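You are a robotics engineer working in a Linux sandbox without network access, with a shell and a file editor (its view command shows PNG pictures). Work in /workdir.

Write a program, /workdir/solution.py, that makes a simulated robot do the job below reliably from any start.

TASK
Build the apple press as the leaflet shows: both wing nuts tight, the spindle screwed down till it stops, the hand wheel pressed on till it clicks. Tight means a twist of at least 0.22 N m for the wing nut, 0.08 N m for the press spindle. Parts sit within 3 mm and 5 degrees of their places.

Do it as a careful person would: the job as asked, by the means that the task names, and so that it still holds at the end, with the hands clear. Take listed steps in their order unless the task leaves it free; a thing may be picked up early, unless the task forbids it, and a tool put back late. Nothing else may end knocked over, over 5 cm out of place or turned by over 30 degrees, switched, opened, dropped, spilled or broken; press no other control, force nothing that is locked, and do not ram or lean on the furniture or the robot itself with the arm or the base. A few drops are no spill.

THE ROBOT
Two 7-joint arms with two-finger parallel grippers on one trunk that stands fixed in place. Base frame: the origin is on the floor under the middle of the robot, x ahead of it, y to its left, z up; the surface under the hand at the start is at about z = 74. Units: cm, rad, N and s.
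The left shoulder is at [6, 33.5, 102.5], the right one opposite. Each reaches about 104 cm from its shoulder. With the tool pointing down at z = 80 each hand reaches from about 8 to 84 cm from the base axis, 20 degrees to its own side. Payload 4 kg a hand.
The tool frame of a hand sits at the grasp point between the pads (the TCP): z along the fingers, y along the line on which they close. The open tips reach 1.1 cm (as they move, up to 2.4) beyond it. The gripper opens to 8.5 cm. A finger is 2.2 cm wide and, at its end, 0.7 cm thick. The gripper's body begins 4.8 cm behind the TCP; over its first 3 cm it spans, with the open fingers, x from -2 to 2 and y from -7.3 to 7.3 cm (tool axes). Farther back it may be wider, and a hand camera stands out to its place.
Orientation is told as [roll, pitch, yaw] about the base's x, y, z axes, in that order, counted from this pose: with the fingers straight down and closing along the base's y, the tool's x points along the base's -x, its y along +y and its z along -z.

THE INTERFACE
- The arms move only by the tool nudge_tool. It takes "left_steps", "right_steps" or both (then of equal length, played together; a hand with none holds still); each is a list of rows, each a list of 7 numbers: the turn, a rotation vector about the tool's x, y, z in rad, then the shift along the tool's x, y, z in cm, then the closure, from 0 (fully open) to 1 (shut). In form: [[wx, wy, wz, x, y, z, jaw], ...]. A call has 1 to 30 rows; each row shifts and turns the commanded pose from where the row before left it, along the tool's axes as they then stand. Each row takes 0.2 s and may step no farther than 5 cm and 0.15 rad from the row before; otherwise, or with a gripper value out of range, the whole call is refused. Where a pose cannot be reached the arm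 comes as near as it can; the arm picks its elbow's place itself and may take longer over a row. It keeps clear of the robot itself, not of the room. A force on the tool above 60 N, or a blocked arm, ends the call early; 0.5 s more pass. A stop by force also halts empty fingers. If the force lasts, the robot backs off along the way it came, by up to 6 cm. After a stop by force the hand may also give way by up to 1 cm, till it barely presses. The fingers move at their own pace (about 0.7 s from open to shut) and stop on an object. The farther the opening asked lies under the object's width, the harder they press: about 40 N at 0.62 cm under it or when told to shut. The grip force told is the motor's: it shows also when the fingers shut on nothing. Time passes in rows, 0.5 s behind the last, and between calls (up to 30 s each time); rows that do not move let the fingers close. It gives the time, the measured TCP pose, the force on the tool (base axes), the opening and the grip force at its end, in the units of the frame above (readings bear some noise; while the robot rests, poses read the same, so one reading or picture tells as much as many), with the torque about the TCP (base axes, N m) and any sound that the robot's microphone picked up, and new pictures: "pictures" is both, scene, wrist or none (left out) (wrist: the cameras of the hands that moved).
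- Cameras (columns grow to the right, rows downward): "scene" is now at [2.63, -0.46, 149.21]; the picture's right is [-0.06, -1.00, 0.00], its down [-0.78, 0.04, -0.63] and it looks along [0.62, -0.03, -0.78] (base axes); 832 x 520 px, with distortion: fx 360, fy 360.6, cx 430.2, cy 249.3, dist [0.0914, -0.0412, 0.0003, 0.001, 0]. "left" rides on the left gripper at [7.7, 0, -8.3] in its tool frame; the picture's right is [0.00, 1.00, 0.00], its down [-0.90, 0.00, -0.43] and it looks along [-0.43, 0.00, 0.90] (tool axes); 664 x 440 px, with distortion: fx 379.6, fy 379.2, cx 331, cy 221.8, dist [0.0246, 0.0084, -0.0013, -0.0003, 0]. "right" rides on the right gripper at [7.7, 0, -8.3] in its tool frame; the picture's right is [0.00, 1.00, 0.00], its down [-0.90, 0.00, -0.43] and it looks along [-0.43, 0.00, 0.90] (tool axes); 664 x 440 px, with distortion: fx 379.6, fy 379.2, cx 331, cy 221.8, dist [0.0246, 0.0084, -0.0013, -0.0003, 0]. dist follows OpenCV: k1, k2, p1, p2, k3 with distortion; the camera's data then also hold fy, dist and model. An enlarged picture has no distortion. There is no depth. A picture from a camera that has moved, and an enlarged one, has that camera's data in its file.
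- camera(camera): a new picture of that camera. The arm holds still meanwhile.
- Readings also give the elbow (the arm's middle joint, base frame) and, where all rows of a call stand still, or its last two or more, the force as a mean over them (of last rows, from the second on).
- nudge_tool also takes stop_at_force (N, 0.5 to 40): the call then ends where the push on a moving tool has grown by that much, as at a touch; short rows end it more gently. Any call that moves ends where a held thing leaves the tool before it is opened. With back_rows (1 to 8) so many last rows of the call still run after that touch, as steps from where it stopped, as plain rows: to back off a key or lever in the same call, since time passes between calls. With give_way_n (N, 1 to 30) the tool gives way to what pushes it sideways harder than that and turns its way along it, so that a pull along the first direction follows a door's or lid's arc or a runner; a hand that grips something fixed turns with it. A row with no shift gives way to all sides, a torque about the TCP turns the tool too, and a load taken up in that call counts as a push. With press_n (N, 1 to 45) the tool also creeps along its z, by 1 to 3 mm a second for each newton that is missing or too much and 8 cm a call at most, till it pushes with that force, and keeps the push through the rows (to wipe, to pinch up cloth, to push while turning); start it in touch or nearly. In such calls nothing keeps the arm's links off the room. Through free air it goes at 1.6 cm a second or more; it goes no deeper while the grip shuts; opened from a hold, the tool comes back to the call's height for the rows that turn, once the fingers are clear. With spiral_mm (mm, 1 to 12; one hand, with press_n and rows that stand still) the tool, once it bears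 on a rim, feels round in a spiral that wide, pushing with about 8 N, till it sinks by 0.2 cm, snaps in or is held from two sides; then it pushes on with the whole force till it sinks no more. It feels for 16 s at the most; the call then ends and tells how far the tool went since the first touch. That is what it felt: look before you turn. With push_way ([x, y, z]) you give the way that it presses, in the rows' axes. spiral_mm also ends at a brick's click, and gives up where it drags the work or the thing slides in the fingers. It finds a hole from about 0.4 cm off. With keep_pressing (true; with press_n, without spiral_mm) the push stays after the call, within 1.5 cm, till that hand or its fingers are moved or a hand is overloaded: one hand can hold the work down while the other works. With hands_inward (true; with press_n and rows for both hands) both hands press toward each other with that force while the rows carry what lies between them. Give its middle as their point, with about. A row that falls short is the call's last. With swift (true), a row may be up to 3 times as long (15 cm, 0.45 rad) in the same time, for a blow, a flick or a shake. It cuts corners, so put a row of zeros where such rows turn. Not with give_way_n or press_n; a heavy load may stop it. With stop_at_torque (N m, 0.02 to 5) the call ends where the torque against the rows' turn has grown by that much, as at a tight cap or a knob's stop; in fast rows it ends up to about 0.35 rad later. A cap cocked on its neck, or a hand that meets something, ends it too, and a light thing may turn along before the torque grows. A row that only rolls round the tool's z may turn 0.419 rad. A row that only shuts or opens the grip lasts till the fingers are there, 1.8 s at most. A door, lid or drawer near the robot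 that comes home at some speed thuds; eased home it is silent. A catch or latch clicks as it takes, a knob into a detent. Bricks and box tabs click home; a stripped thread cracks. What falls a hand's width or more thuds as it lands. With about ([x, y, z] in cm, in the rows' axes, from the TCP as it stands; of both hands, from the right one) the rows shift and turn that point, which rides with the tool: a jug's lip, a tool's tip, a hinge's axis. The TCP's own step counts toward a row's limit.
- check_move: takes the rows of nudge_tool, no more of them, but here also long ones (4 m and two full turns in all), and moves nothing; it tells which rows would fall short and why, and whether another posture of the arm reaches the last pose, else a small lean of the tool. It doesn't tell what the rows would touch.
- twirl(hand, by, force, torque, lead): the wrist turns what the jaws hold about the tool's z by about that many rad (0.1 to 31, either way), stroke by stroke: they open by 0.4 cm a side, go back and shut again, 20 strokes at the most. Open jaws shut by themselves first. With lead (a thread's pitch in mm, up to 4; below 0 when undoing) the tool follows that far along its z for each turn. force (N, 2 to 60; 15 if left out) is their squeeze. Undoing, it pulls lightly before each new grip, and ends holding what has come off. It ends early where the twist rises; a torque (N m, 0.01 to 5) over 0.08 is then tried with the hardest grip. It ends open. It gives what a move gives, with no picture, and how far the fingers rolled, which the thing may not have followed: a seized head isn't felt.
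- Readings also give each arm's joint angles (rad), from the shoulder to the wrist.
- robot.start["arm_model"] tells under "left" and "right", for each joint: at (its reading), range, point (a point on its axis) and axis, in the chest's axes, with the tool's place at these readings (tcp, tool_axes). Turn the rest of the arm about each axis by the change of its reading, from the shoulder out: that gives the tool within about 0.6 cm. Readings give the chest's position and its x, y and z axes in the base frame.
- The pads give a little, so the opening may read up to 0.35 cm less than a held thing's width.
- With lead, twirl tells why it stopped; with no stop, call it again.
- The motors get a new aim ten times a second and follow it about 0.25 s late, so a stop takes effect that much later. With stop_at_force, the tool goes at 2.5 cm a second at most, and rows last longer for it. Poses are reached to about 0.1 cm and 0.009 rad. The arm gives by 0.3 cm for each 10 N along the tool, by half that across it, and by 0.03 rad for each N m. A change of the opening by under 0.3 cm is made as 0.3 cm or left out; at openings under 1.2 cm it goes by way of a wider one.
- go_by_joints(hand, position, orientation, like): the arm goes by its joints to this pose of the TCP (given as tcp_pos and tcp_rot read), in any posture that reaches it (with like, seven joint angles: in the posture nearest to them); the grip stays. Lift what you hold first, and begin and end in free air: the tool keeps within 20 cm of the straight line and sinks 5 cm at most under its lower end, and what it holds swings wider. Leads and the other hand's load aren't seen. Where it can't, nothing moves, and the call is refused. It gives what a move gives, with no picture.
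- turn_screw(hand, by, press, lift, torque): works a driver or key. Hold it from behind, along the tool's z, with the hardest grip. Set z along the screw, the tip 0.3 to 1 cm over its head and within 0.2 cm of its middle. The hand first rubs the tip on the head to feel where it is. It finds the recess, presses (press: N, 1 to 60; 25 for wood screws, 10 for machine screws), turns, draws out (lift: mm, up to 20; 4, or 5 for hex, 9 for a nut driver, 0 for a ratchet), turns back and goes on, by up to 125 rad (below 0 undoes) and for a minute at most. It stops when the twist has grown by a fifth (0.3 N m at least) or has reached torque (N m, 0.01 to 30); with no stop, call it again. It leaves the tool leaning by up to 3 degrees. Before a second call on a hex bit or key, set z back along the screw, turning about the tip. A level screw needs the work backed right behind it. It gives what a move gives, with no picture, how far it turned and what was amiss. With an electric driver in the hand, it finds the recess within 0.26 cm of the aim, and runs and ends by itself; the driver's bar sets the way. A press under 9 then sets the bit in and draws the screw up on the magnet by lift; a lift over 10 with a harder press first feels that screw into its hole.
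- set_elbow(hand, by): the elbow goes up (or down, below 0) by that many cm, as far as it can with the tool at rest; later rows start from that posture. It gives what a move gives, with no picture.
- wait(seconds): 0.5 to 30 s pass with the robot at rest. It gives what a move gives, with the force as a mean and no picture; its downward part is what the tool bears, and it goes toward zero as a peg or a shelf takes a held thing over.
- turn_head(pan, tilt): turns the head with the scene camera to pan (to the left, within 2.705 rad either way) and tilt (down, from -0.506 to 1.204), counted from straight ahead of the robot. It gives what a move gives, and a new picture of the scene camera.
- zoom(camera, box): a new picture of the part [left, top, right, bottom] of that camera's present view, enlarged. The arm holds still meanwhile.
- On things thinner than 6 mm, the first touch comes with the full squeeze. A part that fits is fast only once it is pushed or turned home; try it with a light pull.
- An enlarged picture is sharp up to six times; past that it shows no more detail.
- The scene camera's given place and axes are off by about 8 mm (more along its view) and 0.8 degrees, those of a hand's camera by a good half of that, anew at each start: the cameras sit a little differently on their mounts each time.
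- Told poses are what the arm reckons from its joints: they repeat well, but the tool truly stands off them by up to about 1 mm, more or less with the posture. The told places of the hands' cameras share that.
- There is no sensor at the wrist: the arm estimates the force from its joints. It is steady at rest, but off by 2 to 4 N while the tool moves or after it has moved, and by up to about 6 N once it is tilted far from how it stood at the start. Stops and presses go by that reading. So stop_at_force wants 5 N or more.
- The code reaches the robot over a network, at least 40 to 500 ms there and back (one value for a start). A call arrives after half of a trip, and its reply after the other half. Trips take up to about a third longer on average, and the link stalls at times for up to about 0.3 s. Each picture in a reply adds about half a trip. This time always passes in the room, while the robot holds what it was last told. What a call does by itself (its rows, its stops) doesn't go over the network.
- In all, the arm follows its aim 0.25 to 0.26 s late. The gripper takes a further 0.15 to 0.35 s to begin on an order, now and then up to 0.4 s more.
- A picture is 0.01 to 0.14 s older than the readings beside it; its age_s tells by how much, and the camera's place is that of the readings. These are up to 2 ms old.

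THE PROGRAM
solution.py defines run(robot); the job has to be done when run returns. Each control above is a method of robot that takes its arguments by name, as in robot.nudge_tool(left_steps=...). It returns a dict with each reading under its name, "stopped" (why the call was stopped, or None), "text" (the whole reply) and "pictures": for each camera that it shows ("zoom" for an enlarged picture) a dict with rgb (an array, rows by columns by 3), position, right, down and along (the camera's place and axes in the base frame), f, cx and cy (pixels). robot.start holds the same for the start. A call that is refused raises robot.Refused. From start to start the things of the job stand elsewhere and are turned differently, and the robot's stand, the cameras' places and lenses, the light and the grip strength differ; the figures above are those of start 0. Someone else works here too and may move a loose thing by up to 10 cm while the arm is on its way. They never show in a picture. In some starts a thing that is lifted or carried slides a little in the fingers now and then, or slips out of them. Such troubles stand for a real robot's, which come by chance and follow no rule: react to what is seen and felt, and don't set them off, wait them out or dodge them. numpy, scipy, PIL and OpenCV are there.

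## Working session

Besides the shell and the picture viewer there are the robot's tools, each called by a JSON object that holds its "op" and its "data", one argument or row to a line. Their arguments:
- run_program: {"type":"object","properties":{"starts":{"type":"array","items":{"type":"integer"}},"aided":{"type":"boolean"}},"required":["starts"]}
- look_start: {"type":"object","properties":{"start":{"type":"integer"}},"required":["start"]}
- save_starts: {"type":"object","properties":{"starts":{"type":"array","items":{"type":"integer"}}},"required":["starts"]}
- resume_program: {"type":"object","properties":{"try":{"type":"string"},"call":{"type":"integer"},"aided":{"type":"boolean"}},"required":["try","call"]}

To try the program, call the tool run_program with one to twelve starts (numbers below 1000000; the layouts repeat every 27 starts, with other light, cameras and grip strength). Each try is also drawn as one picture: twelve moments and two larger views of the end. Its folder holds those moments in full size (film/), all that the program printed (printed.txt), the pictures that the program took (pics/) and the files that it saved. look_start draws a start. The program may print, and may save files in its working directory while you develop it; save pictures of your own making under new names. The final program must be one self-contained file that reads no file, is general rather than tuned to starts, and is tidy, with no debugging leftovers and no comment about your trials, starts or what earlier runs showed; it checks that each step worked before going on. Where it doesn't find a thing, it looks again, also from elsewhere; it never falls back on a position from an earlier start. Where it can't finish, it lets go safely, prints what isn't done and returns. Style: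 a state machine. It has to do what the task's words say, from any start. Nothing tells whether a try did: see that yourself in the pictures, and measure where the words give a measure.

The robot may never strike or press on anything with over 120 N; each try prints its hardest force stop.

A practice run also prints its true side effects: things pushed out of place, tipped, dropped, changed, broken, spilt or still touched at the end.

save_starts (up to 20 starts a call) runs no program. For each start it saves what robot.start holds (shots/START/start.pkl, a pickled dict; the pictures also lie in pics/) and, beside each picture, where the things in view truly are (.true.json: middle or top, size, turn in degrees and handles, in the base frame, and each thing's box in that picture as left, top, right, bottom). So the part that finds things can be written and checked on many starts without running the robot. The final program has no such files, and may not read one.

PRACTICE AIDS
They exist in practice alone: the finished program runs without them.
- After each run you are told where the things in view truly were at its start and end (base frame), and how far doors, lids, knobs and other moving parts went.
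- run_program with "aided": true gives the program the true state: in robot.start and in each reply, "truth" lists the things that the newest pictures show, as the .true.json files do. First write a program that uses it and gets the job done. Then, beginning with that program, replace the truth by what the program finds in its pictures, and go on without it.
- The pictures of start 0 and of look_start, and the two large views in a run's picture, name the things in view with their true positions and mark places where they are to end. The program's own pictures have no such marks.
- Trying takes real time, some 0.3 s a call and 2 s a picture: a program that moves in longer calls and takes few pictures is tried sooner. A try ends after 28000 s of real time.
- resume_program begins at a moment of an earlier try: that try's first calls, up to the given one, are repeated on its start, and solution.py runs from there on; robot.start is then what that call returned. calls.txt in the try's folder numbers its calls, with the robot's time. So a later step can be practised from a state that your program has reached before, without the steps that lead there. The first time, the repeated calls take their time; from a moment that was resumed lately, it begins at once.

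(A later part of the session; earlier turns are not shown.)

```bash
cd /workdir && cp -r src tmp/src_032 && python3 build.py
cat src/85_job.py
```

```text
# -------------------------------------------------------------------------------- the job

@dataclass(frozen=True, eq=False)
class Step:
    """A part starts rise above its place on the base, and is in once it is less than entry above it."""
    part: str
    mate: str
    offset: np.ndarray
    spins: int
    rise: float
    entry: float
    fasten: str = ''


IN_PAN = flat(0, 0, DECK, pi)
BEAM_TOP = SHOULDER + BEAM_THICKNESS


def first(results):
    return next(filter(None, results), None)


def slot(number):
    return IN_PAN @ turn(Z * number * pi / 5) @ shift((SLOT_RADIUS, 0, SLOT_FLOOR))


STEPS = (Step('cup', 'base', shift(SEAT), 24, 1.4, 0.2),
         Step('pan', 'base', IN_PAN, 1, 2.4, 0.45),
         *[Step('stave', 'pan', slot(number), 2, 2.6, 1.15) for number in (5, 3, 7, 4, 6, 2, 8, 1, 9, 0)],
         Step('hoop', 'pan', lifted(IN_PAN, 8.0), 24, 2.3, 0.9),
         Step('plate', 'hoop', lifted(IN_PAN, GRATE), 24, 8.7, 0.9),
         Step('beam', 'base', shift(Z * SHOULDER), 2, 4.3, 0.9),
         *[Step('nut', 'beam', shift((*at, LEAD_IN)), 24, 1.4, 0.35, 'reach_nut') for at in POSTS],
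         Step('spindle', 'beam', shift(Z * ENTERED), 24, 3.6, 0.9, 'reach_spindle'),
         Step('wheel', 'spindle', shift(Z * (SCREWED + COLLAR + WHEEL_TRAVEL)), 24, 1.7, 0.5, 'press_wheel'))
HOPS = [radius * heading(bearing) for radius, count in ((0, 1), (0.13, 5), (0.27, 9)) for bearing in fan(count)]
TOUCH = 8.0
FORK_GAP, FORK_HEIGHT, FORK_PLAY, HOVER = 1.95, 0.9, 0.5, 2.0
TIGHT, FULL_TURNS = 0.55, 5
CENTRED, TOLERANCE = 0.17, 0.3
PATIENCE = 7


class Job:
    """The state machine: each state is a method that returns the next state."""

    def __init__(self, robot):
        self.robot, self.bench = robot, Bench(robot)
        self.surveys = self.looks = self.strokes = self.stalls = 0
        self.hand = self.thing = self.plan = self.way_back = self.trouble = self.stroke = None
        self.setbacks, self.detours, self.shifts, self.turns = (Counter() for _ in range(4))
        self.state, self.step, self.reviewed, self.offsets = self.prepare, STEPS[0], False, {}

    def run(self):
        while self.state:
            try:
                self.state = self.state()
            except (Trouble, ValueError, self.robot.Refused) as trouble:
                self.trouble, self.state = trouble, self.recover

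    # getting to know the table

    def prepare(self):
        """Parks the hands, and finds how their cameras sit."""
        for hand in self.bench.hands:
            if hand.pose[2, 3] < TABLE + 36:
                hand.slide(lifted(hand.aim, TABLE + 36 - hand.pose[2, 3]), 3.0)
        for hand in self.bench.hands:
            if not hand.swing(hand.parking(46.0)):
                self.bench.park(hand)
            for _ in range(3):
                if hand.calibrate():
                    break
                hand.slide(shift((4, -hand.sign * 6, 0)) @ hand.aim)
        return self.survey

    def survey(self):
        """Looks over the whole table for the things that are not known or lost."""
        bench = self.bench
        chart = Chart(bench.survey(3.0 * (self.surveys % 3)), (36, -72), (104, 72), 0.25)
        self.surveys += 1
        for thing in bench.things:
            if thing.lost:
                bench.refind(chart, thing, self.seats(thing))
        for kind in KINDS.values():
            while len(bench.named(kind.name)) < kind.count and kind.name != 'stave':
                pose = bench.find(chart, kind)
                if pose is None:
                    break
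                bench.things.append(Thing(kind, pose))
                if kind.name == 'rack':
                    rack = bench.things[-1]
                    bench.things += [Thing(KINDS['stave'], pose @ pocket, rack) for pocket in POCKETS]
        if self.surveys < 3 and any(len(bench.named(kind.name)) < kind.count for kind in KINDS.values()):
            return self.survey
        if bench.hull is None and bench.things:
            bench.hull = cv2.convexHull(np.vstack([thing.skin()[:, :2] for thing in bench.things]).astype(np.float32))
        return self.choose

    def search(self):
        """Looks round the place of the thing in doubt, and over the whole table if it is not there."""
        bench, thing = self.bench, self.thing
        x, y = thing.skin().mean(0)[:2]
        near = max(x - 10, 52)
        spots = [(near, y - 12), (near, y + 12), (near + 20, y + 10), (near + 20, y - 10)]
        views = bench.overlook(bench.hands[int(y < 0)], spots, np.array([x - 2, y, TABLE]))
        chart = Chart(views, (x - 22, y - 22), (x + 22, y + 22), 0.2)
        for anchor in bench.named('base') + bench.named('rack') if views else ():
            bench.track(views, anchor)
        for suspect in filter(None, (thing.carrier, thing)):
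            suspect.lost = True
            if views:
                bench.refind(chart, suspect, self.seats(suspect))
        if thing.lost:
            return self.survey
        self.looks += 1
        seen_from_afar = thing.fallen and hypot(*thing.skin().mean(0)[:2] - (x, y)) > 9
        return self.search if seen_from_afar and self.looks < 3 else self.choose

    def seats(self, thing):
        """The places in the press and in the rack into which a part may have dropped."""
        seats = [Berth(base.pose @ step.offset, base, max(step.rise, LIFT)) for base in self.bench.named('base')
                 for step in self.todo() if step.part == thing.name]
        return seats + [Berth(rack.pose @ pocket, rack) for rack in self.bench.named('rack') for pocket in POCKETS
                        if thing.name == 'stave']

    # choosing what to do

    def todo(self):
        done = [thing.step for thing in self.bench.things if thing.done]
        return [step for step in STEPS if step not in done]

    def choose(self):
        self.plan = self.hand = None
        todo = self.todo()
        if not self.reviewed and (not todo or todo[0].part == 'beam'):
            return self.review
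        if not todo:
            return self.finish
        self.step = step = todo[0]
        self.thing = first(thing for thing in self.bench.things if thing.step is step and not thing.lost)
        if self.thing:
            self.strokes = self.stalls = 0
            return getattr(self, step.fasten)
        if not self.loose('base') or not self.loose(step.part):
            raise Trouble(f'the base or the {step.part} was not found')
        self.plan = self.plan_errand() or self.plan_step()
        if not self.plan:
            stray = min(self.loose(step.part), key=lambda thing: bool(thing.carrier))
            raise Trouble(f'the {step.part} cannot be brought to its place', stray)
        self.hand, self.thing = self.plan.hand, self.plan.thing
        self.thing.pose = self.thing.pose @ self.plan.twin
        self.detours[self.thing] += not self.plan.goal.final
        return self.approach

    def loose(self, name):
        return [thing for thing in self.bench.named(name) if not thing.step and not thing.lost]

    def goal(self, step):
        base, mates = self.bench.named('base')[0], self.bench.named(step.mate)
        return Goal(base, step.offset @ spins(step.spins), step.rise, step.entry, mates[0] if mates else None, True)

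    def stages(self, thing):
        """Yields places where a part can be put down, to be taken again in another way."""
        bench = self.bench
        if thing.name == 'stave':
            base, pan, rack = (bench.named(name)[0] for name in ('base', 'pan', 'rack'))
            later = [step.offset for step in self.todo()[1:] if step.part == 'stave']
            for anchor, offsets, mate in ((base, later, pan), (rack, POCKETS, rack)):
                free = [offset @ spins(2) for offset in offsets if bench.vacant(anchor.pose @ offset, thing.kind, None)]
                yield Goal(anchor, np.reshape(free, (-1, 4, 4)), 2.6, 1.15, mate)
        for rest in thing.kind.rests:
            yield bench.open_ground(thing, rest.pose)
        if thing.fallen:
            yield bench.open_ground(thing, thing.grounded())

    def plan_step(self):
        """A plan for the present step. Parts that are already at the press go first, then stray ones."""
        goal, loose = self.goal(self.step), self.loose(self.step.part)
        groups = ([thing for thing in loose if thing.carrier is goal.anchor],
                  [thing for thing in loose if not thing.carrier],
                  [thing for thing in loose if thing.carrier not in (goal.anchor, None)])
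        return first(self.plan_for(group, goal) for group in groups if group)

    def plan_for(self, things, goal):
        """The cheapest plan to bring one of the things to the goal, or at least to a better place."""
        bench, plan, rows = self.bench, None, options(self.bench.hands, things[0].kind.grips, False)
        for thing in things:
            plan = plan_direct(rows, thing, goal, bench.obstacles(thing), plan.cost if plan else np.inf) or plan
        if plan and plan.cost < DETOUR + 2:
            return plan
        things = sorted((thing for thing in things if self.detours[thing] < PATIENCE),
                        key=lambda thing: self.ease(thing, bench.obstacles(thing)))
        for thing in things[:3]:
            obstacles, limit = bench.obstacles(thing), plan.cost if plan else np.inf
            plan = first(plan_detour(bench.hands, thing, thing.kind.grips, stage, goal, obstacles, obstacles, limit)
                         for stage in self.stages(thing)) or plan
        return plan or first(map(self.plan_ahead, things[:1]))

    def plan_ahead(self, thing):
        """The first move for a part that has to be put down more than once, or that none of its grips fits."""
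        hands, obstacles, grips = self.bench.hands, self.bench.obstacles(thing), thing.kind.grips
        stages = [stage for stage in self.stages(thing) if len(stage.offsets)]
        as_it_lies = self.bench.open_ground(thing, thing.grounded())
        return (first(plan_detour(hands, thing, grips, stage, stages[0], obstacles, obstacles) for stage in stages[1:])
                or first(plan_direct(options(hands, grips), thing, stage, obstacles) for stage in stages)
                or plan_direct(options(hands, grabs(thing, obstacles)), thing, as_it_lies, obstacles))

    def ease(self, thing, obstacles):
        return takes(options(self.bench.hands, thing.kind.grips), thing, obstacles).cheapest()[0]

    def plan_errand(self):
        """A plan to fetch a part early, where the growing press would be in the way of it later."""
        bench, early = self.bench, [step for step in self.todo() if not step.fasten]
        base, used_up = bench.named('base')[0], [thing for step in early for thing in self.loose(step.part)]
        press = [solid for step in early for solid in KINDS[step.part].shape.placed(base.pose @ step.offset)]
        for step in self.todo()[len(early):] if early else ():
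            for thing in self.loose(step.part):
                if thing.reachable or self.detours[thing] > 2:
                    continue
                left = [solid for other in bench.things if other not in (thing, *used_up) for solid in other.solids()]
                thing.reachable = self.ease(thing, Obstacles(left + press)) < DETOUR
                plan = None if thing.reachable else self.plan_fetch(thing, self.goal(step), press)
                if plan:
                    return plan
        return None

    def plan_fetch(self, thing, goal, press):
        bench, now = self.bench, self.bench.obstacles(thing)

        def plan_with(grips, rest):
            stage, later = bench.open_ground(thing, rest), Obstacles(bench.solids(thing) + press)
            return plan_detour(bench.hands, thing, grips, stage, goal, now, later)

        return plan_with(thing.kind.grips, thing.kind.rests[0].pose) or plan_with(grabs(thing, now), thing.grounded())

    # moving a part

    def approach(self):
        """Looks at the part from near by."""
        bench, hand, thing, grip = self.bench, self.hand, self.thing, self.plan.grip
        hand.opening = grip.width + grip.spare
        bench.send(hand, bench.vantage(hand, thing.pose @ grip.tool))
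        if thing.carrier:
            freedoms = spreads((0.15, 0.15, 0.03), (0.008, 0.008, 0.02))
        else:
            tilt, yaw = 0.015 * thing.fallen, 0.06 * (len(twins_at(thing.kind, thing.pose)) < 3)
            freedoms = spreads((0.3, 0.3, 0.03 + 2 * tilt), (tilt, tilt, yaw))
        planned = thing.pose
        thing.pose = bench.confirm([hand.view(grown(thing.skin(), 1.0))], thing, freedoms, margin=0.1)
        cramped = hand.room(thing.pose @ grip.tool, hand.opening, bench.obstacles(thing)) < 0
        return self.choose if cramped and distance(planned, thing.pose) > 0.2 else self.grasp

    def grasp(self):
        bench, hand, thing, grip = self.bench, self.hand, self.thing, self.plan.grip
        tool = thing.pose @ grip.tool
        bench.go(hand, backed(tool, BACK_OFF))
        if not hand.follow(line(hand.aim, tool, 0.3), stop_at_force=TOUCH):
            raise Trouble(f'the hand met something on its way to the {thing.name}', thing)
        last_look = bench.match([hand.view(grown(thing.skin(), 1.0))], thing, spreads((0.07, 0.07, 0.05), (0, 0, 0.01)))
        if last_look.count > 30 and last_look.support < 0.2:
            raise Trouble(f'the {thing.name} is not between the fingers', thing)
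        hand.open_to(0.0 if grip.rough else grip.width - 1.0)
        if hand.gap < 0.3 if grip.rough else abs(hand.gap - grip.width + 0.05) > 0.3:
            raise Trouble(f'the fingers missed the {thing.name}', thing)
        anchor, rise, obstacles = thing.carrier or bench, thing.rise, bench.obstacles(thing)
        while thing.fallen and rise < 10 and obstacles.room(thing.skin() + Z * rise, 0.0) < 0.3:
            rise += 1.0
        self.way_back = Goal(anchor, [inverse(anchor.pose) @ thing.pose], rise, 1.0)
        hand.load, hand.in_hand, hand.held_gap, thing.carrier = thing, inverse(grip.tool), hand.gap, None
        if not hand.slide(lifted(hand.aim, rise), 0.4):
            raise Trouble(f'the {thing.name} did not come up')
        return self.carry

    def seat(self):
        """Where the hand has to be for its load to be at the goal."""
        return self.plan.goal.anchor.pose @ self.plan.offset @ inverse(self.hand.in_hand)

    def carry(self):
        self.bench.go(self.hand, lifted(self.seat(), self.plan.goal.rise))
        if not self.hand.holds():
            raise Trouble(f'the {self.thing.name} has left the fingers')
        return self.align

    def align(self):
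        """Sees how the part sits in the fingers and where its mate is, and lines the two up."""
        bench, hand, thing, goal = self.bench, self.hand, self.thing, self.plan.goal
        views = [hand.view(grown(thing.skin(), 1.5))]
        closing = hand.pose[:3, 1]
        axes = frame(np.c_[unit(np.cross(closing, Z)), closing, Z])
< truncated 16 characters >0.025, 0.025, 0.06) if hypot(*self.plan.grip.tool[:2, 3]) > 4 else (0.008, 0.025, 0.008)
        freedoms = pivoted(spreads((0.1, 0.06, 0.2), sway, axes), thing.pose, apply(hand.pose, Z * 1.8))
        match = bench.match(views, thing, freedoms)
        if match.support > 0.45 and thing.name != 'stave':
            hand.in_hand, thing.pose = inverse(hand.pose) @ match.pose, match.pose
        if goal.mate and not bench.track(views, goal.mate) and goal.mate is goal.anchor:
            raise Trouble(f'the {goal.mate.name} is not seen where it should be', goal.mate)
        hand.slide(lifted(self.seat(), goal.rise), 0.3)
        return self.insert

    def insert(self):
        """Lowers the part till it touches. If that is too early, tries again a little to the side."""
        hand, seat, drop = self.hand, self.seat(), self.plan.grip.drop
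        for hop in HOPS:
            if hop.any():
                hand.follow([lifted(hand.aim, 0.3), shift(hop) @ lifted(seat, hand.pose[2, 3] - seat[2, 3] + 0.3)])
            hand.follow(line(hand.aim, shift(hop) @ lifted(seat, drop or -1.1), 0.15), stop_at_force=TOUCH)
            height = hand.pose[2, 3] - seat[2, 3]
            if not hand.holds():
                raise Trouble(f'the {self.thing.name} has left the fingers')
            if height < -0.8:
                raise Trouble(f'the {self.thing.name} did not touch down')
            if height < self.plan.goal.entry:
                return self.release
        raise Trouble(f'the {self.thing.name} does not go in')

    def release(self):
        hand, thing, (*_, grip, goal, offset) = self.hand, self.thing, self.plan
        hand.open_to(grip.width + grip.spare)
        hand.load, thing.pose = None, goal.anchor.pose @ offset
        thing.carrier, thing.rise = None if goal.anchor is self.bench else goal.anchor, max(goal.rise, LIFT)
        hand.slide(backed(hand.aim, BACK_OFF), 0.6)
        return self.inspect

    def inspect(self):
        """Looks whether the part is where it should be. If it is not, it will be taken again."""
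        bench, hand, thing, goal = self.bench, self.hand, self.thing, self.plan.goal
        views = [hand.view(grown(thing.skin(), 1.5))]
        bench.go(hand, bench.vantage(hand, backed(hand.aim, -BACK_OFF)))
        views.append(hand.view(grown(thing.skin(), 1.5)))
        if not thing.carrier:
            turns = (0.0, -0.5, 0.5) if self.plan.grip.rough else (0.0,)
            thing.pose = bench.confirm(views, thing, spreads((0.3, 0.3, 0.03), (0, 0, 0.1)), turns)
            return self.choose
        seen = bench.confirm(views, thing, spreads((0.12, 0.12, 0.2), (0.025, 0.025, 0.02)))
        if not goal.final or not self.fits(thing, seen):
            thing.pose = seen
            if goal.final:
                raise Trouble(f'the {thing.name} does not sit right')
            return self.choose
        thing.step = self.step
        if not self.step.fasten:
            return self.advance
        thing.pose = shift(seen[:3, 3] - thing.pose[:3, 3]) @ thing.pose
        return self.choose

    def fits(self, thing, seen):
        """Tells whether a part is near enough to the pose that it should have."""
        off, tilt = apply(seen - thing.pose, thing.shape.middle), np.linalg.norm(seen[:3, 2] - thing.pose[:3, 2])
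        if self.step.fasten:
            return hypot(*off[:2]) < 0.4 and tilt < 0.2
        return hypot(*off[:2]) < 0.3 and abs(off[2]) < 0.5 and tilt < 0.07

    def advance(self):
        self.thing.done, self.reviewed = True, False
        for hand in self.bench.hands:
            hand.clicked = False
        return self.choose

    # looking the press over

    def review(self):
        """Measures how far the parts that sit loosely in the press are from the middle between the posts."""
        bench, still_open = self.bench, bool(self.todo())
        base, cup, hoop, plate, beam = (bench.named(name)[0] for name in ('base', 'cup', 'hoop', 'plate', 'beam'))
        x, y = base.pose[:2, 3]
        self.hand, self.reviewed = bench.hands[int(y < 0)], True
        views = bench.overlook(self.hand, [(x - 12, y - 13), (x - 12, y + 13)], np.array([x - 3, y, TABLE + 10]))
        if not views:
            raise Trouble('the press cannot be looked over')
        datum = base if still_open else beam
        change = bench.gauge(views, datum, 0.3).pose @ inverse(datum.pose)
        for thing in (cup, hoop, plate) if still_open else (cup, hoop):
            match = bench.gauge(views, thing, 0.2, change @ thing.pose)
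            if match.support > 0.5 and thing is not cup:
                self.offsets[thing] = (match.pose - change @ thing.pose)[:3, 3] * (1, 1, 0)
        self.thing = first(thing for thing in self.astray(CENTRED if still_open else TOLERANCE)
                           if self.shifts[thing] < 3)
        return self.centre if self.thing else self.choose

    def astray(self, limit):
        return [thing for thing, off in self.offsets.items() if hypot(*off[:2]) > limit]

    def centre(self):
        """Shifts a part into the middle, with the fingers closing along that way."""
        bench, hand, thing, off = self.bench, self.hand, self.thing, self.offsets[self.thing]
        self.shifts[thing] += 1
        take = takes(options([hand], thing.kind.grips, False), thing, bench.obstacles(thing))
        take.costs -= 10 * np.abs(take.ways[:, :, 0, :3, 1] @ unit(off))
        cost, row, column = take.cheapest()
        if cost == np.inf:
            return self.choose
        grip, planned = take.rows[row][1], take.ways[row, column, 0]

        def sighted():
            view = hand.view(grown(planned[None, :3, 3], 4.0))
            return bench.gauge([view], thing, 0.25).pose @ inverse(thing.pose) @ planned

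        hand.opening = grip.width + grip.spare
        bench.send(hand, bench.vantage(hand, planned))
        tool = sighted()
        bench.go(hand, backed(tool, BACK_OFF))
        if hand.slide(tool, 0.3, stop_at_force=TOUCH):
            tool = tool @ shift(Y * (inverse(tool) @ sighted())[1, 3])
            hand.follow([tool])
            hand.open_to(grip.width - 1.0)
            hand.slide(shift(-off) @ tool, 0.1, stop_at_force=15)
            hand.open_to(grip.width + grip.spare)
        hand.slide(backed(hand.aim, BACK_OFF), 0.6)
        return self.review

    # fastening

    def height(self):
        """How far the part in work is above the foot of the base."""
        return self.thing.pose[2, 3] - self.bench.named('base')[0].pose[2, 3]

    def sink(self, turned, pitch):
        self.turns[self.thing] += turned / (2 * pi)
        self.thing.pose = lifted(self.thing.pose, -pitch * turned / (2 * pi))

    def check_home(self, height):
        """A part that has come to a stop has to be low enough, or to have gone round often enough."""
        if self.height() > height and self.turns[self.thing] < FULL_TURNS:
            raise Trouble(f'the {self.thing.name} has jammed on its way down')

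    def count_stroke(self, most):
        self.strokes += 1
        if self.strokes > most:
            raise Trouble(f'the {self.thing.name} does not come to a stop')

    def comes_tight(self, step, idle):
        """Turns on in small steps, and tells whether the twist at rest grows well above the idle one and stays."""
        high = 0
        for _ in range(12):
            high = high + 1 if self.hand.twist() - idle > TIGHT - 0.1 * high else 0
            if high == 2:
                return True
            self.hand.follow([step @ self.hand.aim])
        return False

    def reach_nut(self):
        self.hand, pose = plan_pointing(self.bench.hands, apply(self.thing.pose, Z * FORK_HEIGHT), FORK_GAP, HOVER)
        self.hand.opening = FORK_GAP
        self.bench.send(self.hand, pose)
        return self.turn_nut

    def turn_nut(self):
        """One stroke, with the fingers as a fork to either side of the wings."""
        bench, hand, nut = self.bench, self.hand, self.thing
        self.count_stroke(22)
        views = []
        for turns in (fan(4, pi), (0.0,)):
            views.append(hand.view(grown(nut.skin(), 1.0)))
            spread = 0.1 if self.strokes > 1 else 0.15
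            nut.pose = bench.confirm(views, nut, spreads((spread, spread, 0.06), (0, 0, 0.15)), turns)
            start = wrap(hand.wound() + yaw_of(hand.aim) - yaw_of(nut.pose) + 0.9, pi) - 0.9
            hand.roll(start - hand.wound(), 0.35)
        fork = shift(apply(nut.pose, Z * FORK_HEIGHT) - apply(hand.aim, Z * tip(FORK_GAP))) @ hand.aim
        if not hand.follow([lifted(fork, HOVER), *line(lifted(fork, HOVER), fork, 0.4)], stop_at_force=TOUCH):
            raise Trouble('the fingers did not get round the nut')
        idle, tight = hand.twist(), False
        if not hand.roll(1.85 - start, 0.15 if self.height() > BEAM_TOP + 0.2 else 0.08, stop_at_torque=0.45):
            tight = self.comes_tight(turn(hand.aim[:3, 2] * 0.05, hand.aim[:3, 3]), idle)
        turned = max(hand.wound() - start - FORK_PLAY, 0.0)
        nut.pose = nut.pose @ turn(-Z * turned)
        self.sink(turned, NUT_PITCH)
        hand.roll(-0.2, 0.1)
        hand.slide(lifted(hand.aim, HOVER), 0.7)
        if not tight:
            return self.turn_nut
        self.check_home(BEAM_TOP + 0.3)
        return self.advance

    def reach_spindle(self):
        bench, spindle = self.bench, self.thing
        self.hand, tool = plan_strokes(bench.hands, spindle, bench.obstacles(spindle))
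        self.hand.opening, self.stroke = KNURL_WIDTH + 1.0, inverse(spindle.pose) @ tool
        bench.send(self.hand, backed(tool, BACK_OFF))
        views = [self.hand.view(grown(spindle.skin(), 1.0))]
        spindle.pose = bench.confirm(views, spindle, spreads((0.1, 0.1, 0.15), (0, 0, 0)))
        if not self.hand.follow(line(self.hand.aim, spindle.pose @ self.stroke, 0.3), stop_at_force=TOUCH):
            raise Trouble('the fingers did not get round the spindle')
        return self.turn_spindle

    def turn_spindle(self):
        """One stroke, with the knurl between the fingers."""
        bench, hand, spindle = self.bench, self.hand, self.thing
        self.count_stroke(50)

        def tool(turned, sunk=0.0):
            return lifted(spindle.pose, -sunk) @ turn(Z * (STROKE / 2 - turned)) @ self.stroke

        views = [hand.view(grown(spindle.skin(), 1.0))]
        hand.follow([tool(turned) for turned in np.linspace(angle(hand.aim, tool(0)), 0, 14)])
        views.append(hand.view(grown(spindle.skin(), 1.0)))
        match = bench.match(views, spindle, spreads((0.04, 0.04, 0.06), (0, 0, 0)))
        if match.support > spindle.kind.support:
            spindle.pose = match.pose
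        hand.follow([tool(0)])
        hand.open_to(KNURL_WIDTH - 1.0)
        if abs(hand.gap - KNURL_WIDTH) > 0.5:
            hand.open_to(KNURL_WIDTH + 1.0)
            raise Trouble('the fingers missed the spindle', spindle)
        begin = hand.pose
        way = [tool(turned, (SPINDLE_PITCH + 0.2) * turned / (2 * pi)) for turned in np.linspace(0, STROKE, 17)[1:]]
        tight = (not hand.follow(way, stop_at_torque=0.35)
                 and self.comes_tight(turn(-Z * 0.03, spindle.pose[:3, 3]), min(hand.twist(), 0.2)))
        turned = angle(begin, hand.pose)
        self.stalls = self.stalls + 1 if turned < STROKE / 2 else 0
        self.sink(turned, SPINDLE_PITCH)
        hand.open_to(KNURL_WIDTH + 1.0)
        if not tight and self.stalls < 4:
            return self.turn_spindle
        hand.slide(backed(hand.aim, BACK_OFF), 0.6)
        self.check_home(SCREWED + 0.4)
        return self.advance

    def press_wheel(self):
        """Pushes on the hub with the closed finger tips, harder and harder, till it clicks."""
        bench, wheel = self.bench, self.thing
        hand, pose = plan_pointing(bench.hands, apply(wheel.pose, Z * HUB), 0.0, HOVER)
        self.hand, hand.opening = hand, 0.0
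        out = pose[:3, 2] * (1, 1, 0)
        pose = shift(unit(out) * min(0.7, 10 * hypot(*out[:2]))) @ pose @ turn(Z * pi / 2)
        bench.send(hand, pose)
        hand.follow(line(pose, lifted(pose, -HOVER - 1.5), 0.15), stop_at_force=TOUCH)
        if abs(pose[2, 3] - HOVER - hand.pose[2, 3]) > 0.8:
            raise Trouble('the fingers did not meet the wheel', wheel)
        for force in (15, 25, 35, 45, 45):
            hand.follow([hand.aim] * 8, press_n=force, push_way=(-hand.aim[2, :3]).tolist())
            if hand.clicked:
                break
        hand.slide(lifted(pose, 2), 0.5)
        if not any(either.clicked for either in bench.hands):
            raise Trouble('the wheel has not clicked')
        return self.advance

    # when something goes wrong, and at the end

    def recover(self):
        """Puts back what is held, gets the hand clear, and looks for what is in doubt."""
        hand, doubt = self.hand, getattr(self.trouble, 'doubt', None)
        self.setbacks[self.step] += 1
        if self.plan:
            self.thing.shunned.append((hand, self.plan.grip.tool))
        if hand and hand.holds() and self.plan.goal is not self.way_back:
            hand.slide(lifted(hand.aim, max(lifted(self.seat(), self.plan.goal.rise)[2, 3] - hand.aim[2, 3], 0)), 0.5)
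            self.plan = self.plan._replace(goal=self.way_back, offset=self.way_back.offsets[0])
            if doubt:
                doubt.lost = True
            return self.carry
        if hand and hand.load:
            if hand.holds():
                height = hand.load.skin()[:, 2].min() - TABLE
                hand.slide(lifted(hand.aim, -height - 0.5), 0.3, stop_at_force=TOUCH)
            doubt, hand.load = hand.load, None
            doubt.pose, self.reviewed = doubt.grounded(), False
        if hand and self.setbacks[self.step] <= PATIENCE + 1:
            self.withdraw(hand)
        if self.setbacks[self.step] > PATIENCE:
            return self.finish
        if doubt and not doubt.seen:
            doubt.decoys.append(doubt.pose)
        self.plan, self.thing, self.looks = None, doubt, 0
        return self.search if doubt else self.choose if hand else self.survey

    def withdraw(self, hand):
        if self.plan:
            hand.open_to(self.plan.grip.width + self.plan.grip.spare)
        if hand.room(hand.aim, hand.opening, self.bench.obstacles()) < 1.0:
            hand.slide(backed(hand.aim, BACK_OFF), 0.6)

    def finish(self):
        for hand in self.bench.hands:
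            with contextlib.suppress(Trouble, self.robot.Refused):
                self.bench.park(hand)
        undone = ', '.join(dict.fromkeys(step.part for step in self.todo()))
        if undone:
            print(f'Not done: {undone}. Last trouble: {self.trouble}.')
        for thing in self.astray(TOLERANCE):
            print(f'Not done: the {thing.name} is {np.linalg.norm(self.offsets[thing]):.2f} cm off its place.')
        if not undone and not self.astray(TOLERANCE):
            print('The apple press is built.')
        return None


def run(robot):
    Job(robot).run()
```

```bash
cd /workdir && cat src/60_parts.py src/70_plans.py
```

```text
# ------------------------------------------------------------------------------- the parts

Grip = namedtuple('Grip', 'tool width spare cost rough drop')
Rest = namedtuple('Rest', 'pose yaws')
Kind = namedtuple('Kind', 'name count shape twins grips rests score support')
LEANS = (0, 8, 15, 22, 28, 34, 40, 46, 52)
LIFT = 2.5


def pinches(contact, closing, depth, width, spare, leans=LEANS, up=Z, cost=0.0, rough=False, drop=0.0):
    """Grips that close along an axis, leaning about it, with the pads' low corner depth under the contact.

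    They open by spare more than the width. Rough grips serve only to move a part to a better place.
    Grips with a drop let go that far above the seat, where the fingers would not fit lower down.
    """
    grips, side = [], np.cross(closing, up)
    for lean in map(radians, leans):
        back, across = up * cos(lean) + side * sin(lean), side * cos(lean) - up * sin(lean)
        inset = min(PAD, depth / (abs(sin(lean)) + cos(lean)))
        overlap = (depth - inset * abs(sin(lean))) / cos(lean)
        origin = contact + back * (tip(width) - overlap) - np.sign(lean) * across * (PAD - inset)
        for way in (np.array(closing, float), -np.array(closing, float)):
            tool = frame(np.c_[np.cross(back, way), way, -back], origin)
            grips.append(Grip(tool, width, spare, cost, rough, drop))
    return grips


def either_way(leans):
    return sorted({*leans, *(-lean for lean in leans)})


def spins(count):
    return np.array([turn(Z * 2 * pi * k / count) for k in range(count)])


def flips(height):
    return np.r_[spins(2), turn(X * pi, Z * height / 2) @ spins(2)]


def fan(count, period=2 * pi):
    return np.arange(count) * period / count


def resting(yaws=(0.0,), height=0.0, tilt=(0.0, 0.0, 0.0)):
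    return Rest(shift(Z * (TABLE + height)) @ turn(tilt), yaws)


def up_at(tilt):
    """The way up, in the axes of a part that is tilted about its x."""
    return np.array([0.0, sin(tilt), cos(tilt)])


NUT_TIPPED, PLATE_TIPPED, CUP_TIPPED, SPINDLE_LYING = 2.0, 1.96, -1.485, 1.44


def pan_grips():
    return [grip for way in map(heading, np.radians(range(30, 331, 15)))
            for grip in pinches(7.79 * way + 2.1 * Z, way, 0.68, 0.43, 0.8, either_way(LEANS))]


def stave_grips():
    leans = (0, 4, 8, 12, 15, 18, 22, 28, 34, 40, 46, 52, 58)
    lying = [-lean for lean in range(22, 71, 6)]
    return (pinches((0, 0, 8.0), X, 1.1, 0.9, 1.0, leans)
            + pinches((0, 0.35, 8.35), X, 0.65, 0.9, 0.7, leans, cost=0.4)
            + pinches((0, 0, 8.0), Y, 1.0, 2.6, 1.0, cost=0.4)
            + pinches((0, 0, 8.55), Y, 0.45, 2.6, 0.8, cost=1.5, drop=0.8)
            + pinches((0, 0, 8.1), Y, 0.3, 2.6, 1.0, lying, X, cost=1.0)
            + pinches((0, 0, 8.6), Y, 0.3, 2.6, 0.8, lying, X, cost=3.0, drop=0.8)
            + pinches((0, -0.5, 8.0), X, 0.8, 0.9, 1.0, lying, -Y, cost=1.0)
            + [grip for z in (2.0, 4.5, 7.0) for closing, up, depth, width in ((Y, X, 0.3, 2.6), (X, -Y, 0.3, 0.9))
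               for grip in pinches((0, 0, z), closing, depth, width, 1.0, either_way(LEANS), up, 1.0, True)])


def plate_grips():
    leans = LEANS + (58, 64)
    return (pinches((0, 0, 7.5), X, 1.1, 2.78, 1.4, leans)
            + pinches((0, 0, 5.5), X, 1.0, 2.78, 1.4, either_way(leans), up_at(PLATE_TIPPED), 1, True))


def beam_grips():
    ways = (((0, 4, 1.1), X, 0.85, 3.4, Z), ((0.8, 0, 1), Z, 0.7, 2.0, X), ((0.8, 4, 1), Z, 0.7, 2.0, X))
    return sum((pinches(contact, closing, depth, width, 1.0, either_way(LEANS), up, 1 + contact[1], True)
                for contact, closing, depth, width, up in ways), pinches((0, 0, 1.1), X, 0.85, 3.4, 1.4))


def nut_grips():
    leans = range(-72, 73, 4)
    return (pinches((0, 0, 1.65), X, 0.58, 4.0, 1.0, leans, Y)
            + pinches((0, 0, 1.6), X, 0.38, 4.0, 1.0, leans, up_at(NUT_TIPPED), 6))


KNURL_MIDDLE, KNURL_WIDTH = Z * (NECK + COLLAR) / 2, 2 * KNURL


def spindle_grips():
    """The knurl is round, so the fingers may also come at it from the side."""
    leans, up = either_way(LEANS + (58, 64)), up_at(SPINDLE_LYING)
    grips = pinches((0, 0, 4.2), X, 0.85, 1.18, 1.0, leans, up, 1, True)
    for cant, depth in ((0, 1.05), (0.21, 0.68), (-0.21, 0.68), (0.42, 0.35), (-0.42, 0.35)):
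        closing, canted = apply(turn(Z * cant), (X, up))
        grips += pinches(KNURL_MIDDLE, closing, depth, KNURL_WIDTH, 1.0, leans, canted, 4 * abs(cant), abs(cant) > 0.3)
    return grips


def cup_grips():
    return (pinches((0, 0, 2.9), X, 1.2, 4.8, 1.4)
            + pinches((0, 0, 2.0), X, 1.0, 4.7, 1.4, either_way(LEANS), up_at(CUP_TIPPED), 1, True)
            + pinches((0, 0, 1.2), -X, 1.0, 4.6, 1.4, LEANS, -Z, 0, True))


UPRIGHT = [resting()]

# A part begins in the first of its rests, and can be put down in any of them.
KINDS = {kind.name: kind for kind in (
    Kind('base', 1, BASE, spins(1), [], [resting(np.arange(-0.32, 0.33, 0.04))], 1.3, 0.3),
    Kind('leaflet', 1, LEAFLET, spins(1), [], [resting(np.arange(-0.51, 0.52, 0.03))], 1.1, 0.3),
    Kind('rack', 1, RACK, spins(2), [], [resting(fan(52, pi))], 0.6, 0.3),
    Kind('pan', 1, PAN, spins(1), pan_grips(), [resting(fan(60))], 1.5, 0.35),
    Kind('hoop', 1, HOOP, spins(24), pinches((5.385, 0, 1.3), X, 1.05, 1.73, 1.4, either_way(LEANS)),
         UPRIGHT, 1.0, 0.35),
    Kind('plate', 1, PLATE, spins(24), plate_grips(),
         [*UPRIGHT, resting(height=4.51, tilt=X * PLATE_TIPPED)], 0.9, 0.35),
    Kind('stand', 1, STAND, spins(1), [], UPRIGHT, 1.0, 0.3),
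    Kind('beam', 1, BEAM, flips(BEAM_THICKNESS), beam_grips(),
         [resting(fan(62, pi)), resting(height=1.2, tilt=-Y * pi / 4), resting(height=1.7, tilt=-Y * pi / 2)],
         0.6, 0.35),
    Kind('wheel', 1, WHEEL, spins(24), pinches((0, 0, 0.8), X, 0.62, 5.7, 1.2), UPRIGHT, 0.85, 0.35),
    Kind('spindle', 1, SPINDLE, spins(24), spindle_grips(), [resting(fan(62), 0.56, X * SPINDLE_LYING)], 1.0, 0.3),
    Kind('cup', 1, CUP, spins(24), cup_grips(), [*UPRIGHT, resting(height=2.1, tilt=X * CUP_TIPPED)], 0.5, 0.35),
    Kind('nut', 2, NUT, spins(2), nut_grips(),
         [resting(fan(32), BOSS, X * pi / 2), resting(height=1.14, tilt=X * NUT_TIPPED)], 0.5, 0.3),
    Kind('stave', 10, STAVE, flips(STAVE_LENGTH), stave_grips(), [resting(fan(32, pi), 0.45, -Y * pi / 2)], 0.6, 0.3))}


def twins_at(kind, pose):
    """The turns that leave a part as it looks, with the same side up."""
    return kind.twins[np.linalg.norm((pose @ kind.twins - pose)[:, 2, :3], axis=1) < 0.2]


def levelled(kind, pose):
    """A part's pose, brought into the nearest of its rests on the table."""
    twin, rest = max(itertools.product(pose @ kind.twins, kind.rests),
                     key=lambda pair: pair[0][2, :3] @ pair[1].pose[2, :3])
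    level = turn(Z * yaw_of(twin @ inverse(rest.pose))) @ rest.pose
    return shift(apply(twin - level, kind.shape.middle) * (1, 1, 0)) @ level


class Thing:
    """A thing on the table: where it is, what it stands in, which step put it in, and whether that is done."""

    def __init__(self, kind, pose, carrier=None):
        self.kind, self.shape, self.name = kind, kind.shape, kind.name
        self.pose, self.carrier, self.rise, self.step = pose, carrier, LIFT, None
        self.done = self.seen = self.lost = self.reachable = False
        self.shunned, self.decoys = [], []

    def solids(self):
        return self.shape.placed(self.pose)

    def skin(self):
        return apply(self.pose, self.shape.skin)

    def grounded(self):
        """The pose brought straight down onto the table."""
        lowest = self.skin()[:, 2].min()
        return lifted(self.pose, np.clip(lowest, TABLE, TABLE + 0.12) - lowest)

    def settle(self, pose, carrier, rise):
        """Notes that the part has got somewhere by itself. Where it is nearly at rest on the table, it is so."""
        self.pose, self.carrier, self.rise, self.step = pose, carrier, rise, None
        self.done = self.seen = self.reachable = False
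        if not carrier:
            level = levelled(self.kind, pose)
            if min(np.abs(apply(pose @ twin - level, self.shape.skin)).max() for twin in self.kind.twins) < 0.55:
                self.pose = level
            elif self.skin()[:, 2].min() < TABLE + 0.4:
                self.pose = self.grounded()
        return self.pose

    @property
    def fallen(self):
        return not self.carrier and not np.allclose(self.pose[2], self.kind.rests[0].pose[2], atol=0.15)

    def twins(self):
        return self.kind.twins if self.fallen else twins_at(self.kind, self.pose)


# ------------------------------------------------------------------------------- planning

Goal = namedtuple('Goal', 'anchor offsets rise entry mate final', defaults=[None, False])
Plan = namedtuple('Plan', 'cost thing twin hand grip goal offset')
LEAST_ROOM, GOOD_ROOM = 0.08, 0.5
BACK_OFF = 3.0
DETOUR, SHUN = 3.0, 1.5
STROKE = 1.6


def backed(tools, length):
    return tools @ shift(-Z * length)


class Holds:
    """What it costs to hold a part: a row for each hand and grip, a column for each pose.

    The way gives the poses that a hand passes, from those in which it holds the part.
    The costs begin as those of the arm's posture. Tight places are added where a plan needs to know.
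    """

    def __init__(self, rows, poses, obstacles, way):
        self.rows, self.obstacles = rows, obstacles
        self.ways = np.stack(way(poses @ np.array([grip.tool for _, grip in rows])[:, None]), 2)
        lean, slant = (np.arccos(np.clip(-(self.ways[:, :, 0] @ eye)[..., 2, 2], -1, 1)) for eye in (np.eye(4), CAMERA))
        self.costs = np.where(lean < 1.25, 0.4 * lean ** 2 + 1.5 * np.maximum(slant - 0.5, 0) ** 2, np.inf)
        for (hand, grip), costs, ways in zip(rows, self.costs, self.ways):
            upright = costs < np.inf
            if upright.any():
                costs[upright] += hand.strain(ways[upright]).reshape(upright.sum(), -1).max(1) + grip.cost / 2
        self.checked = np.zeros(self.costs.shape, bool)

    def holds(self, row, column):
        """Tells whether a cost is final. If it was not, it is so afterwards."""
        if self.checked[row, column]:
            return True
        (hand, grip), room = self.rows[row], GOOD_ROOM
        for tool, gap in itertools.product(self.ways[row, column], (grip.width + grip.spare, grip.width)):
            room = hand.room(tool, gap, self.obstacles, room) if room >= LEAST_ROOM else room
        self.costs[row, column] += 2 * (1 - room / GOOD_ROOM) ** 2 if room >= LEAST_ROOM else np.inf
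        self.checked[row, column] = True
        return False

    def best(self, row):
        """The least final cost of a row, and its column."""
        while self.costs[row].min() < np.inf and not self.holds(row, self.costs[row].argmin()):
            pass
        return self.costs[row].min(), self.costs[row].argmin()

    def cheapest(self):
        """The least final cost of all, with its row and column."""
        while True:
            row, column = np.unravel_index(self.costs.argmin(), self.costs.shape)
            if self.costs[row, column] == np.inf or self.holds(row, column):
                return self.costs[row, column], row, column

    def usable(self):
        return [row for row in range(len(self.rows)) if self.best(row)[0] < np.inf]


def options(hands, grips, rough=True):
    return [(hand, grip) for hand in hands for grip in grips if rough or not grip.rough]


def grabs(thing, obstacles):
    """Rough grips from above that shut on whatever bit of a part lies between the fingers, and have room."""
    skin = np.vstack([solid.surface(0.25) for solid in thing.solids()])
    spots, middle, grips = skin[skin[:, 2] > TABLE + 0.55], skin.mean(0), []
    for closing in map(heading, fan(24, pi)):
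        side = np.cross(closing, Z)
        for spot in spots[np.unique(np.round(spots @ np.c_[side, 0.7 * Z] / 0.7), axis=0, return_index=True)[1]]:
            for grip in pinches(spot, closing, min(0.8, spot[2] - TABLE - 0.2), 0.0, 0.8, range(-52, 53, 13)):
                x, y, z = apply(inverse(grip.tool), skin).T
                inset = np.minimum(PAD - np.abs(x), tip(0.0) - z)
                touched, held = y[inset > -0.1], y[inset > 0.3]
                if len(held) and np.ptp(touched) < FULL_GAP - 1:
                    width = np.ptp(touched) + 0.2
                    tool = grip.tool @ shift((0, (touched.min() + touched.max()) / 2, tip(0.0) - tip(width)))
                    cost = 1 + 4 * (np.ptp(touched) - np.ptp(held)) + 0.4 * abs((spot - middle) @ side)
                    grips.append(grip._replace(tool=tool, width=width, cost=cost + 2 * (held.size < 20), rough=True))
    roomy = (grip for grip in sorted(grips, key=lambda grip: grip.cost)
             if hand_room(grip.tool, grip.width + grip.spare, obstacles, GOOD_ROOM) > LEAST_ROOM)
    return [grip._replace(tool=inverse(thing.pose) @ grip.tool) for grip in itertools.islice(roomy, 400)]


def fetches(rows, poses, obstacles):
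    return Holds(rows, poses, obstacles,
                 lambda held: [held, backed(held, 1.2), backed(held, BACK_OFF), lifted(held, LIFT)])


def takes(rows, thing, obstacles):
    """The costs of taking a part where it is; grips that have failed on it cost more."""
    take = fetches(rows, thing.pose @ thing.twins(), obstacles)
    for costs, (hand, grip) in zip(take.costs, rows):
        costs += SHUN * sum(hand is other and angle(grip.tool, tool) < 0.15 for other, tool in thing.shunned)
    return take


def puts(rows, goal, obstacles):
    rows = [(hand, grip._replace(tool=lifted(grip.tool, grip.drop))) for hand, grip in rows]
    return Holds(rows, goal.anchor.pose @ goal.offsets, obstacles,
                 lambda held: [held, lifted(held, goal.rise), lifted(held, goal.rise / 2), backed(held, BACK_OFF)])


def make_plan(cost, thing, take, row, goal, column):
    return Plan(cost, thing, thing.twins()[take.best(row)[1]], *take.rows[row], goal, goal.offsets[column])


def plan_direct(rows, thing, goal, obstacles, limit=np.inf):
    """The best way to take a part straight to its goal, if there is one that costs less than limit."""
    if not rows or not len(goal.offsets):
        return None
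    take, put = takes(rows, thing, obstacles), puts(rows, goal, obstacles)
    while True:
        totals = take.costs.min(1) + put.costs.min(1)
        row = totals.argmin()
        if totals[row] >= limit:
            return None
        if take.holds(row, take.costs[row].argmin()) and put.holds(row, put.costs[row].argmin()):
            return make_plan(totals[row], thing, take, row, goal, put.costs[row].argmin())


def plan_detour(hands, thing, grips, stage, goal, now, later, limit=np.inf):
    """The best way to put a part down at one of the stage's places, from where it can later go to its goal."""
    if not grips or not len(stage.offsets) or not len(goal.offsets):
        return None
    rough, fine = options(hands, grips), options(hands, thing.kind.grips, not goal.final)
    take, put = takes(rough, thing, now), puts(fine, goal, later)
    firsts, seconds = take.usable(), put.usable()
    if not firsts or not seconds:
        return None
    places = stage.anchor.pose @ stage.offsets
    twins = twins_at(thing.kind, places[0])
    leave = puts([rough[row] for row in firsts], stage, now)
    fetch = fetches([fine[row] for row in seconds], (places[:, None] @ twins).reshape(-1, 4, 4), later)
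    while True:
        there = leave.costs + take.costs.min(1)[firsts, None]
        onward = (fetch.costs + put.costs.min(1)[seconds, None]).reshape(len(seconds), len(places), len(twins))
        totals = DETOUR + there.min(0) + onward.min((0, 2))
        place = totals.argmin()
        if totals[place] >= limit:
            return None
        first, (second, twin) = there[:, place].argmin(), divmod(onward[:, place].argmin(), len(twins))
        if leave.holds(first, place) and fetch.holds(second, place * len(twins) + twin):
            return make_plan(totals[place], thing, take, firsts[first], stage, place)


def plan_pointing(hands, point, gap, hover):
    """The hand that leans least with its finger tips at a point, and its pose hovering above that."""
    for lean, hand in itertools.product(np.radians(range(35)), hands):
        out = unit((point - hand.shoulder) * (1, 1, 0))
        pose = shift(point + Z * hover) @ turn(np.cross(out, Z) * lean) @ turn(Z * (atan2(out[1], out[0]) + pi)) @ DOWN
        pose = backed(pose, tip(gap))
        if np.linalg.norm(hand.wrist(pose) - hand.shoulder) < hand.LONGEST - 0.8:
            return hand, pose
    raise Trouble('the press is out of reach')


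def plan_strokes(hands, spindle, obstacles):
    """The hand that best turns the spindle by its knurl, and the tool's pose at the middle of a stroke."""
    def way(held):
        return [turn(Z * STROKE * share, spindle.pose[:3, 3]) @ held for share in (0, -0.5, 0.5, -0.25, 0.25)]

    rows = options(hands, pinches(KNURL_MIDDLE, X, 0.9, KNURL_WIDTH, 1.0))
    holds = Holds(rows, spindle.pose @ spins(24), obstacles, lambda held: [*way(held), backed(held, BACK_OFF)])
    cost, row, column = holds.cheapest()
    if cost == np.inf:
        raise Trouble('the spindle is out of reach')
    return rows[row][0], holds.ways[row, column, 0]
```

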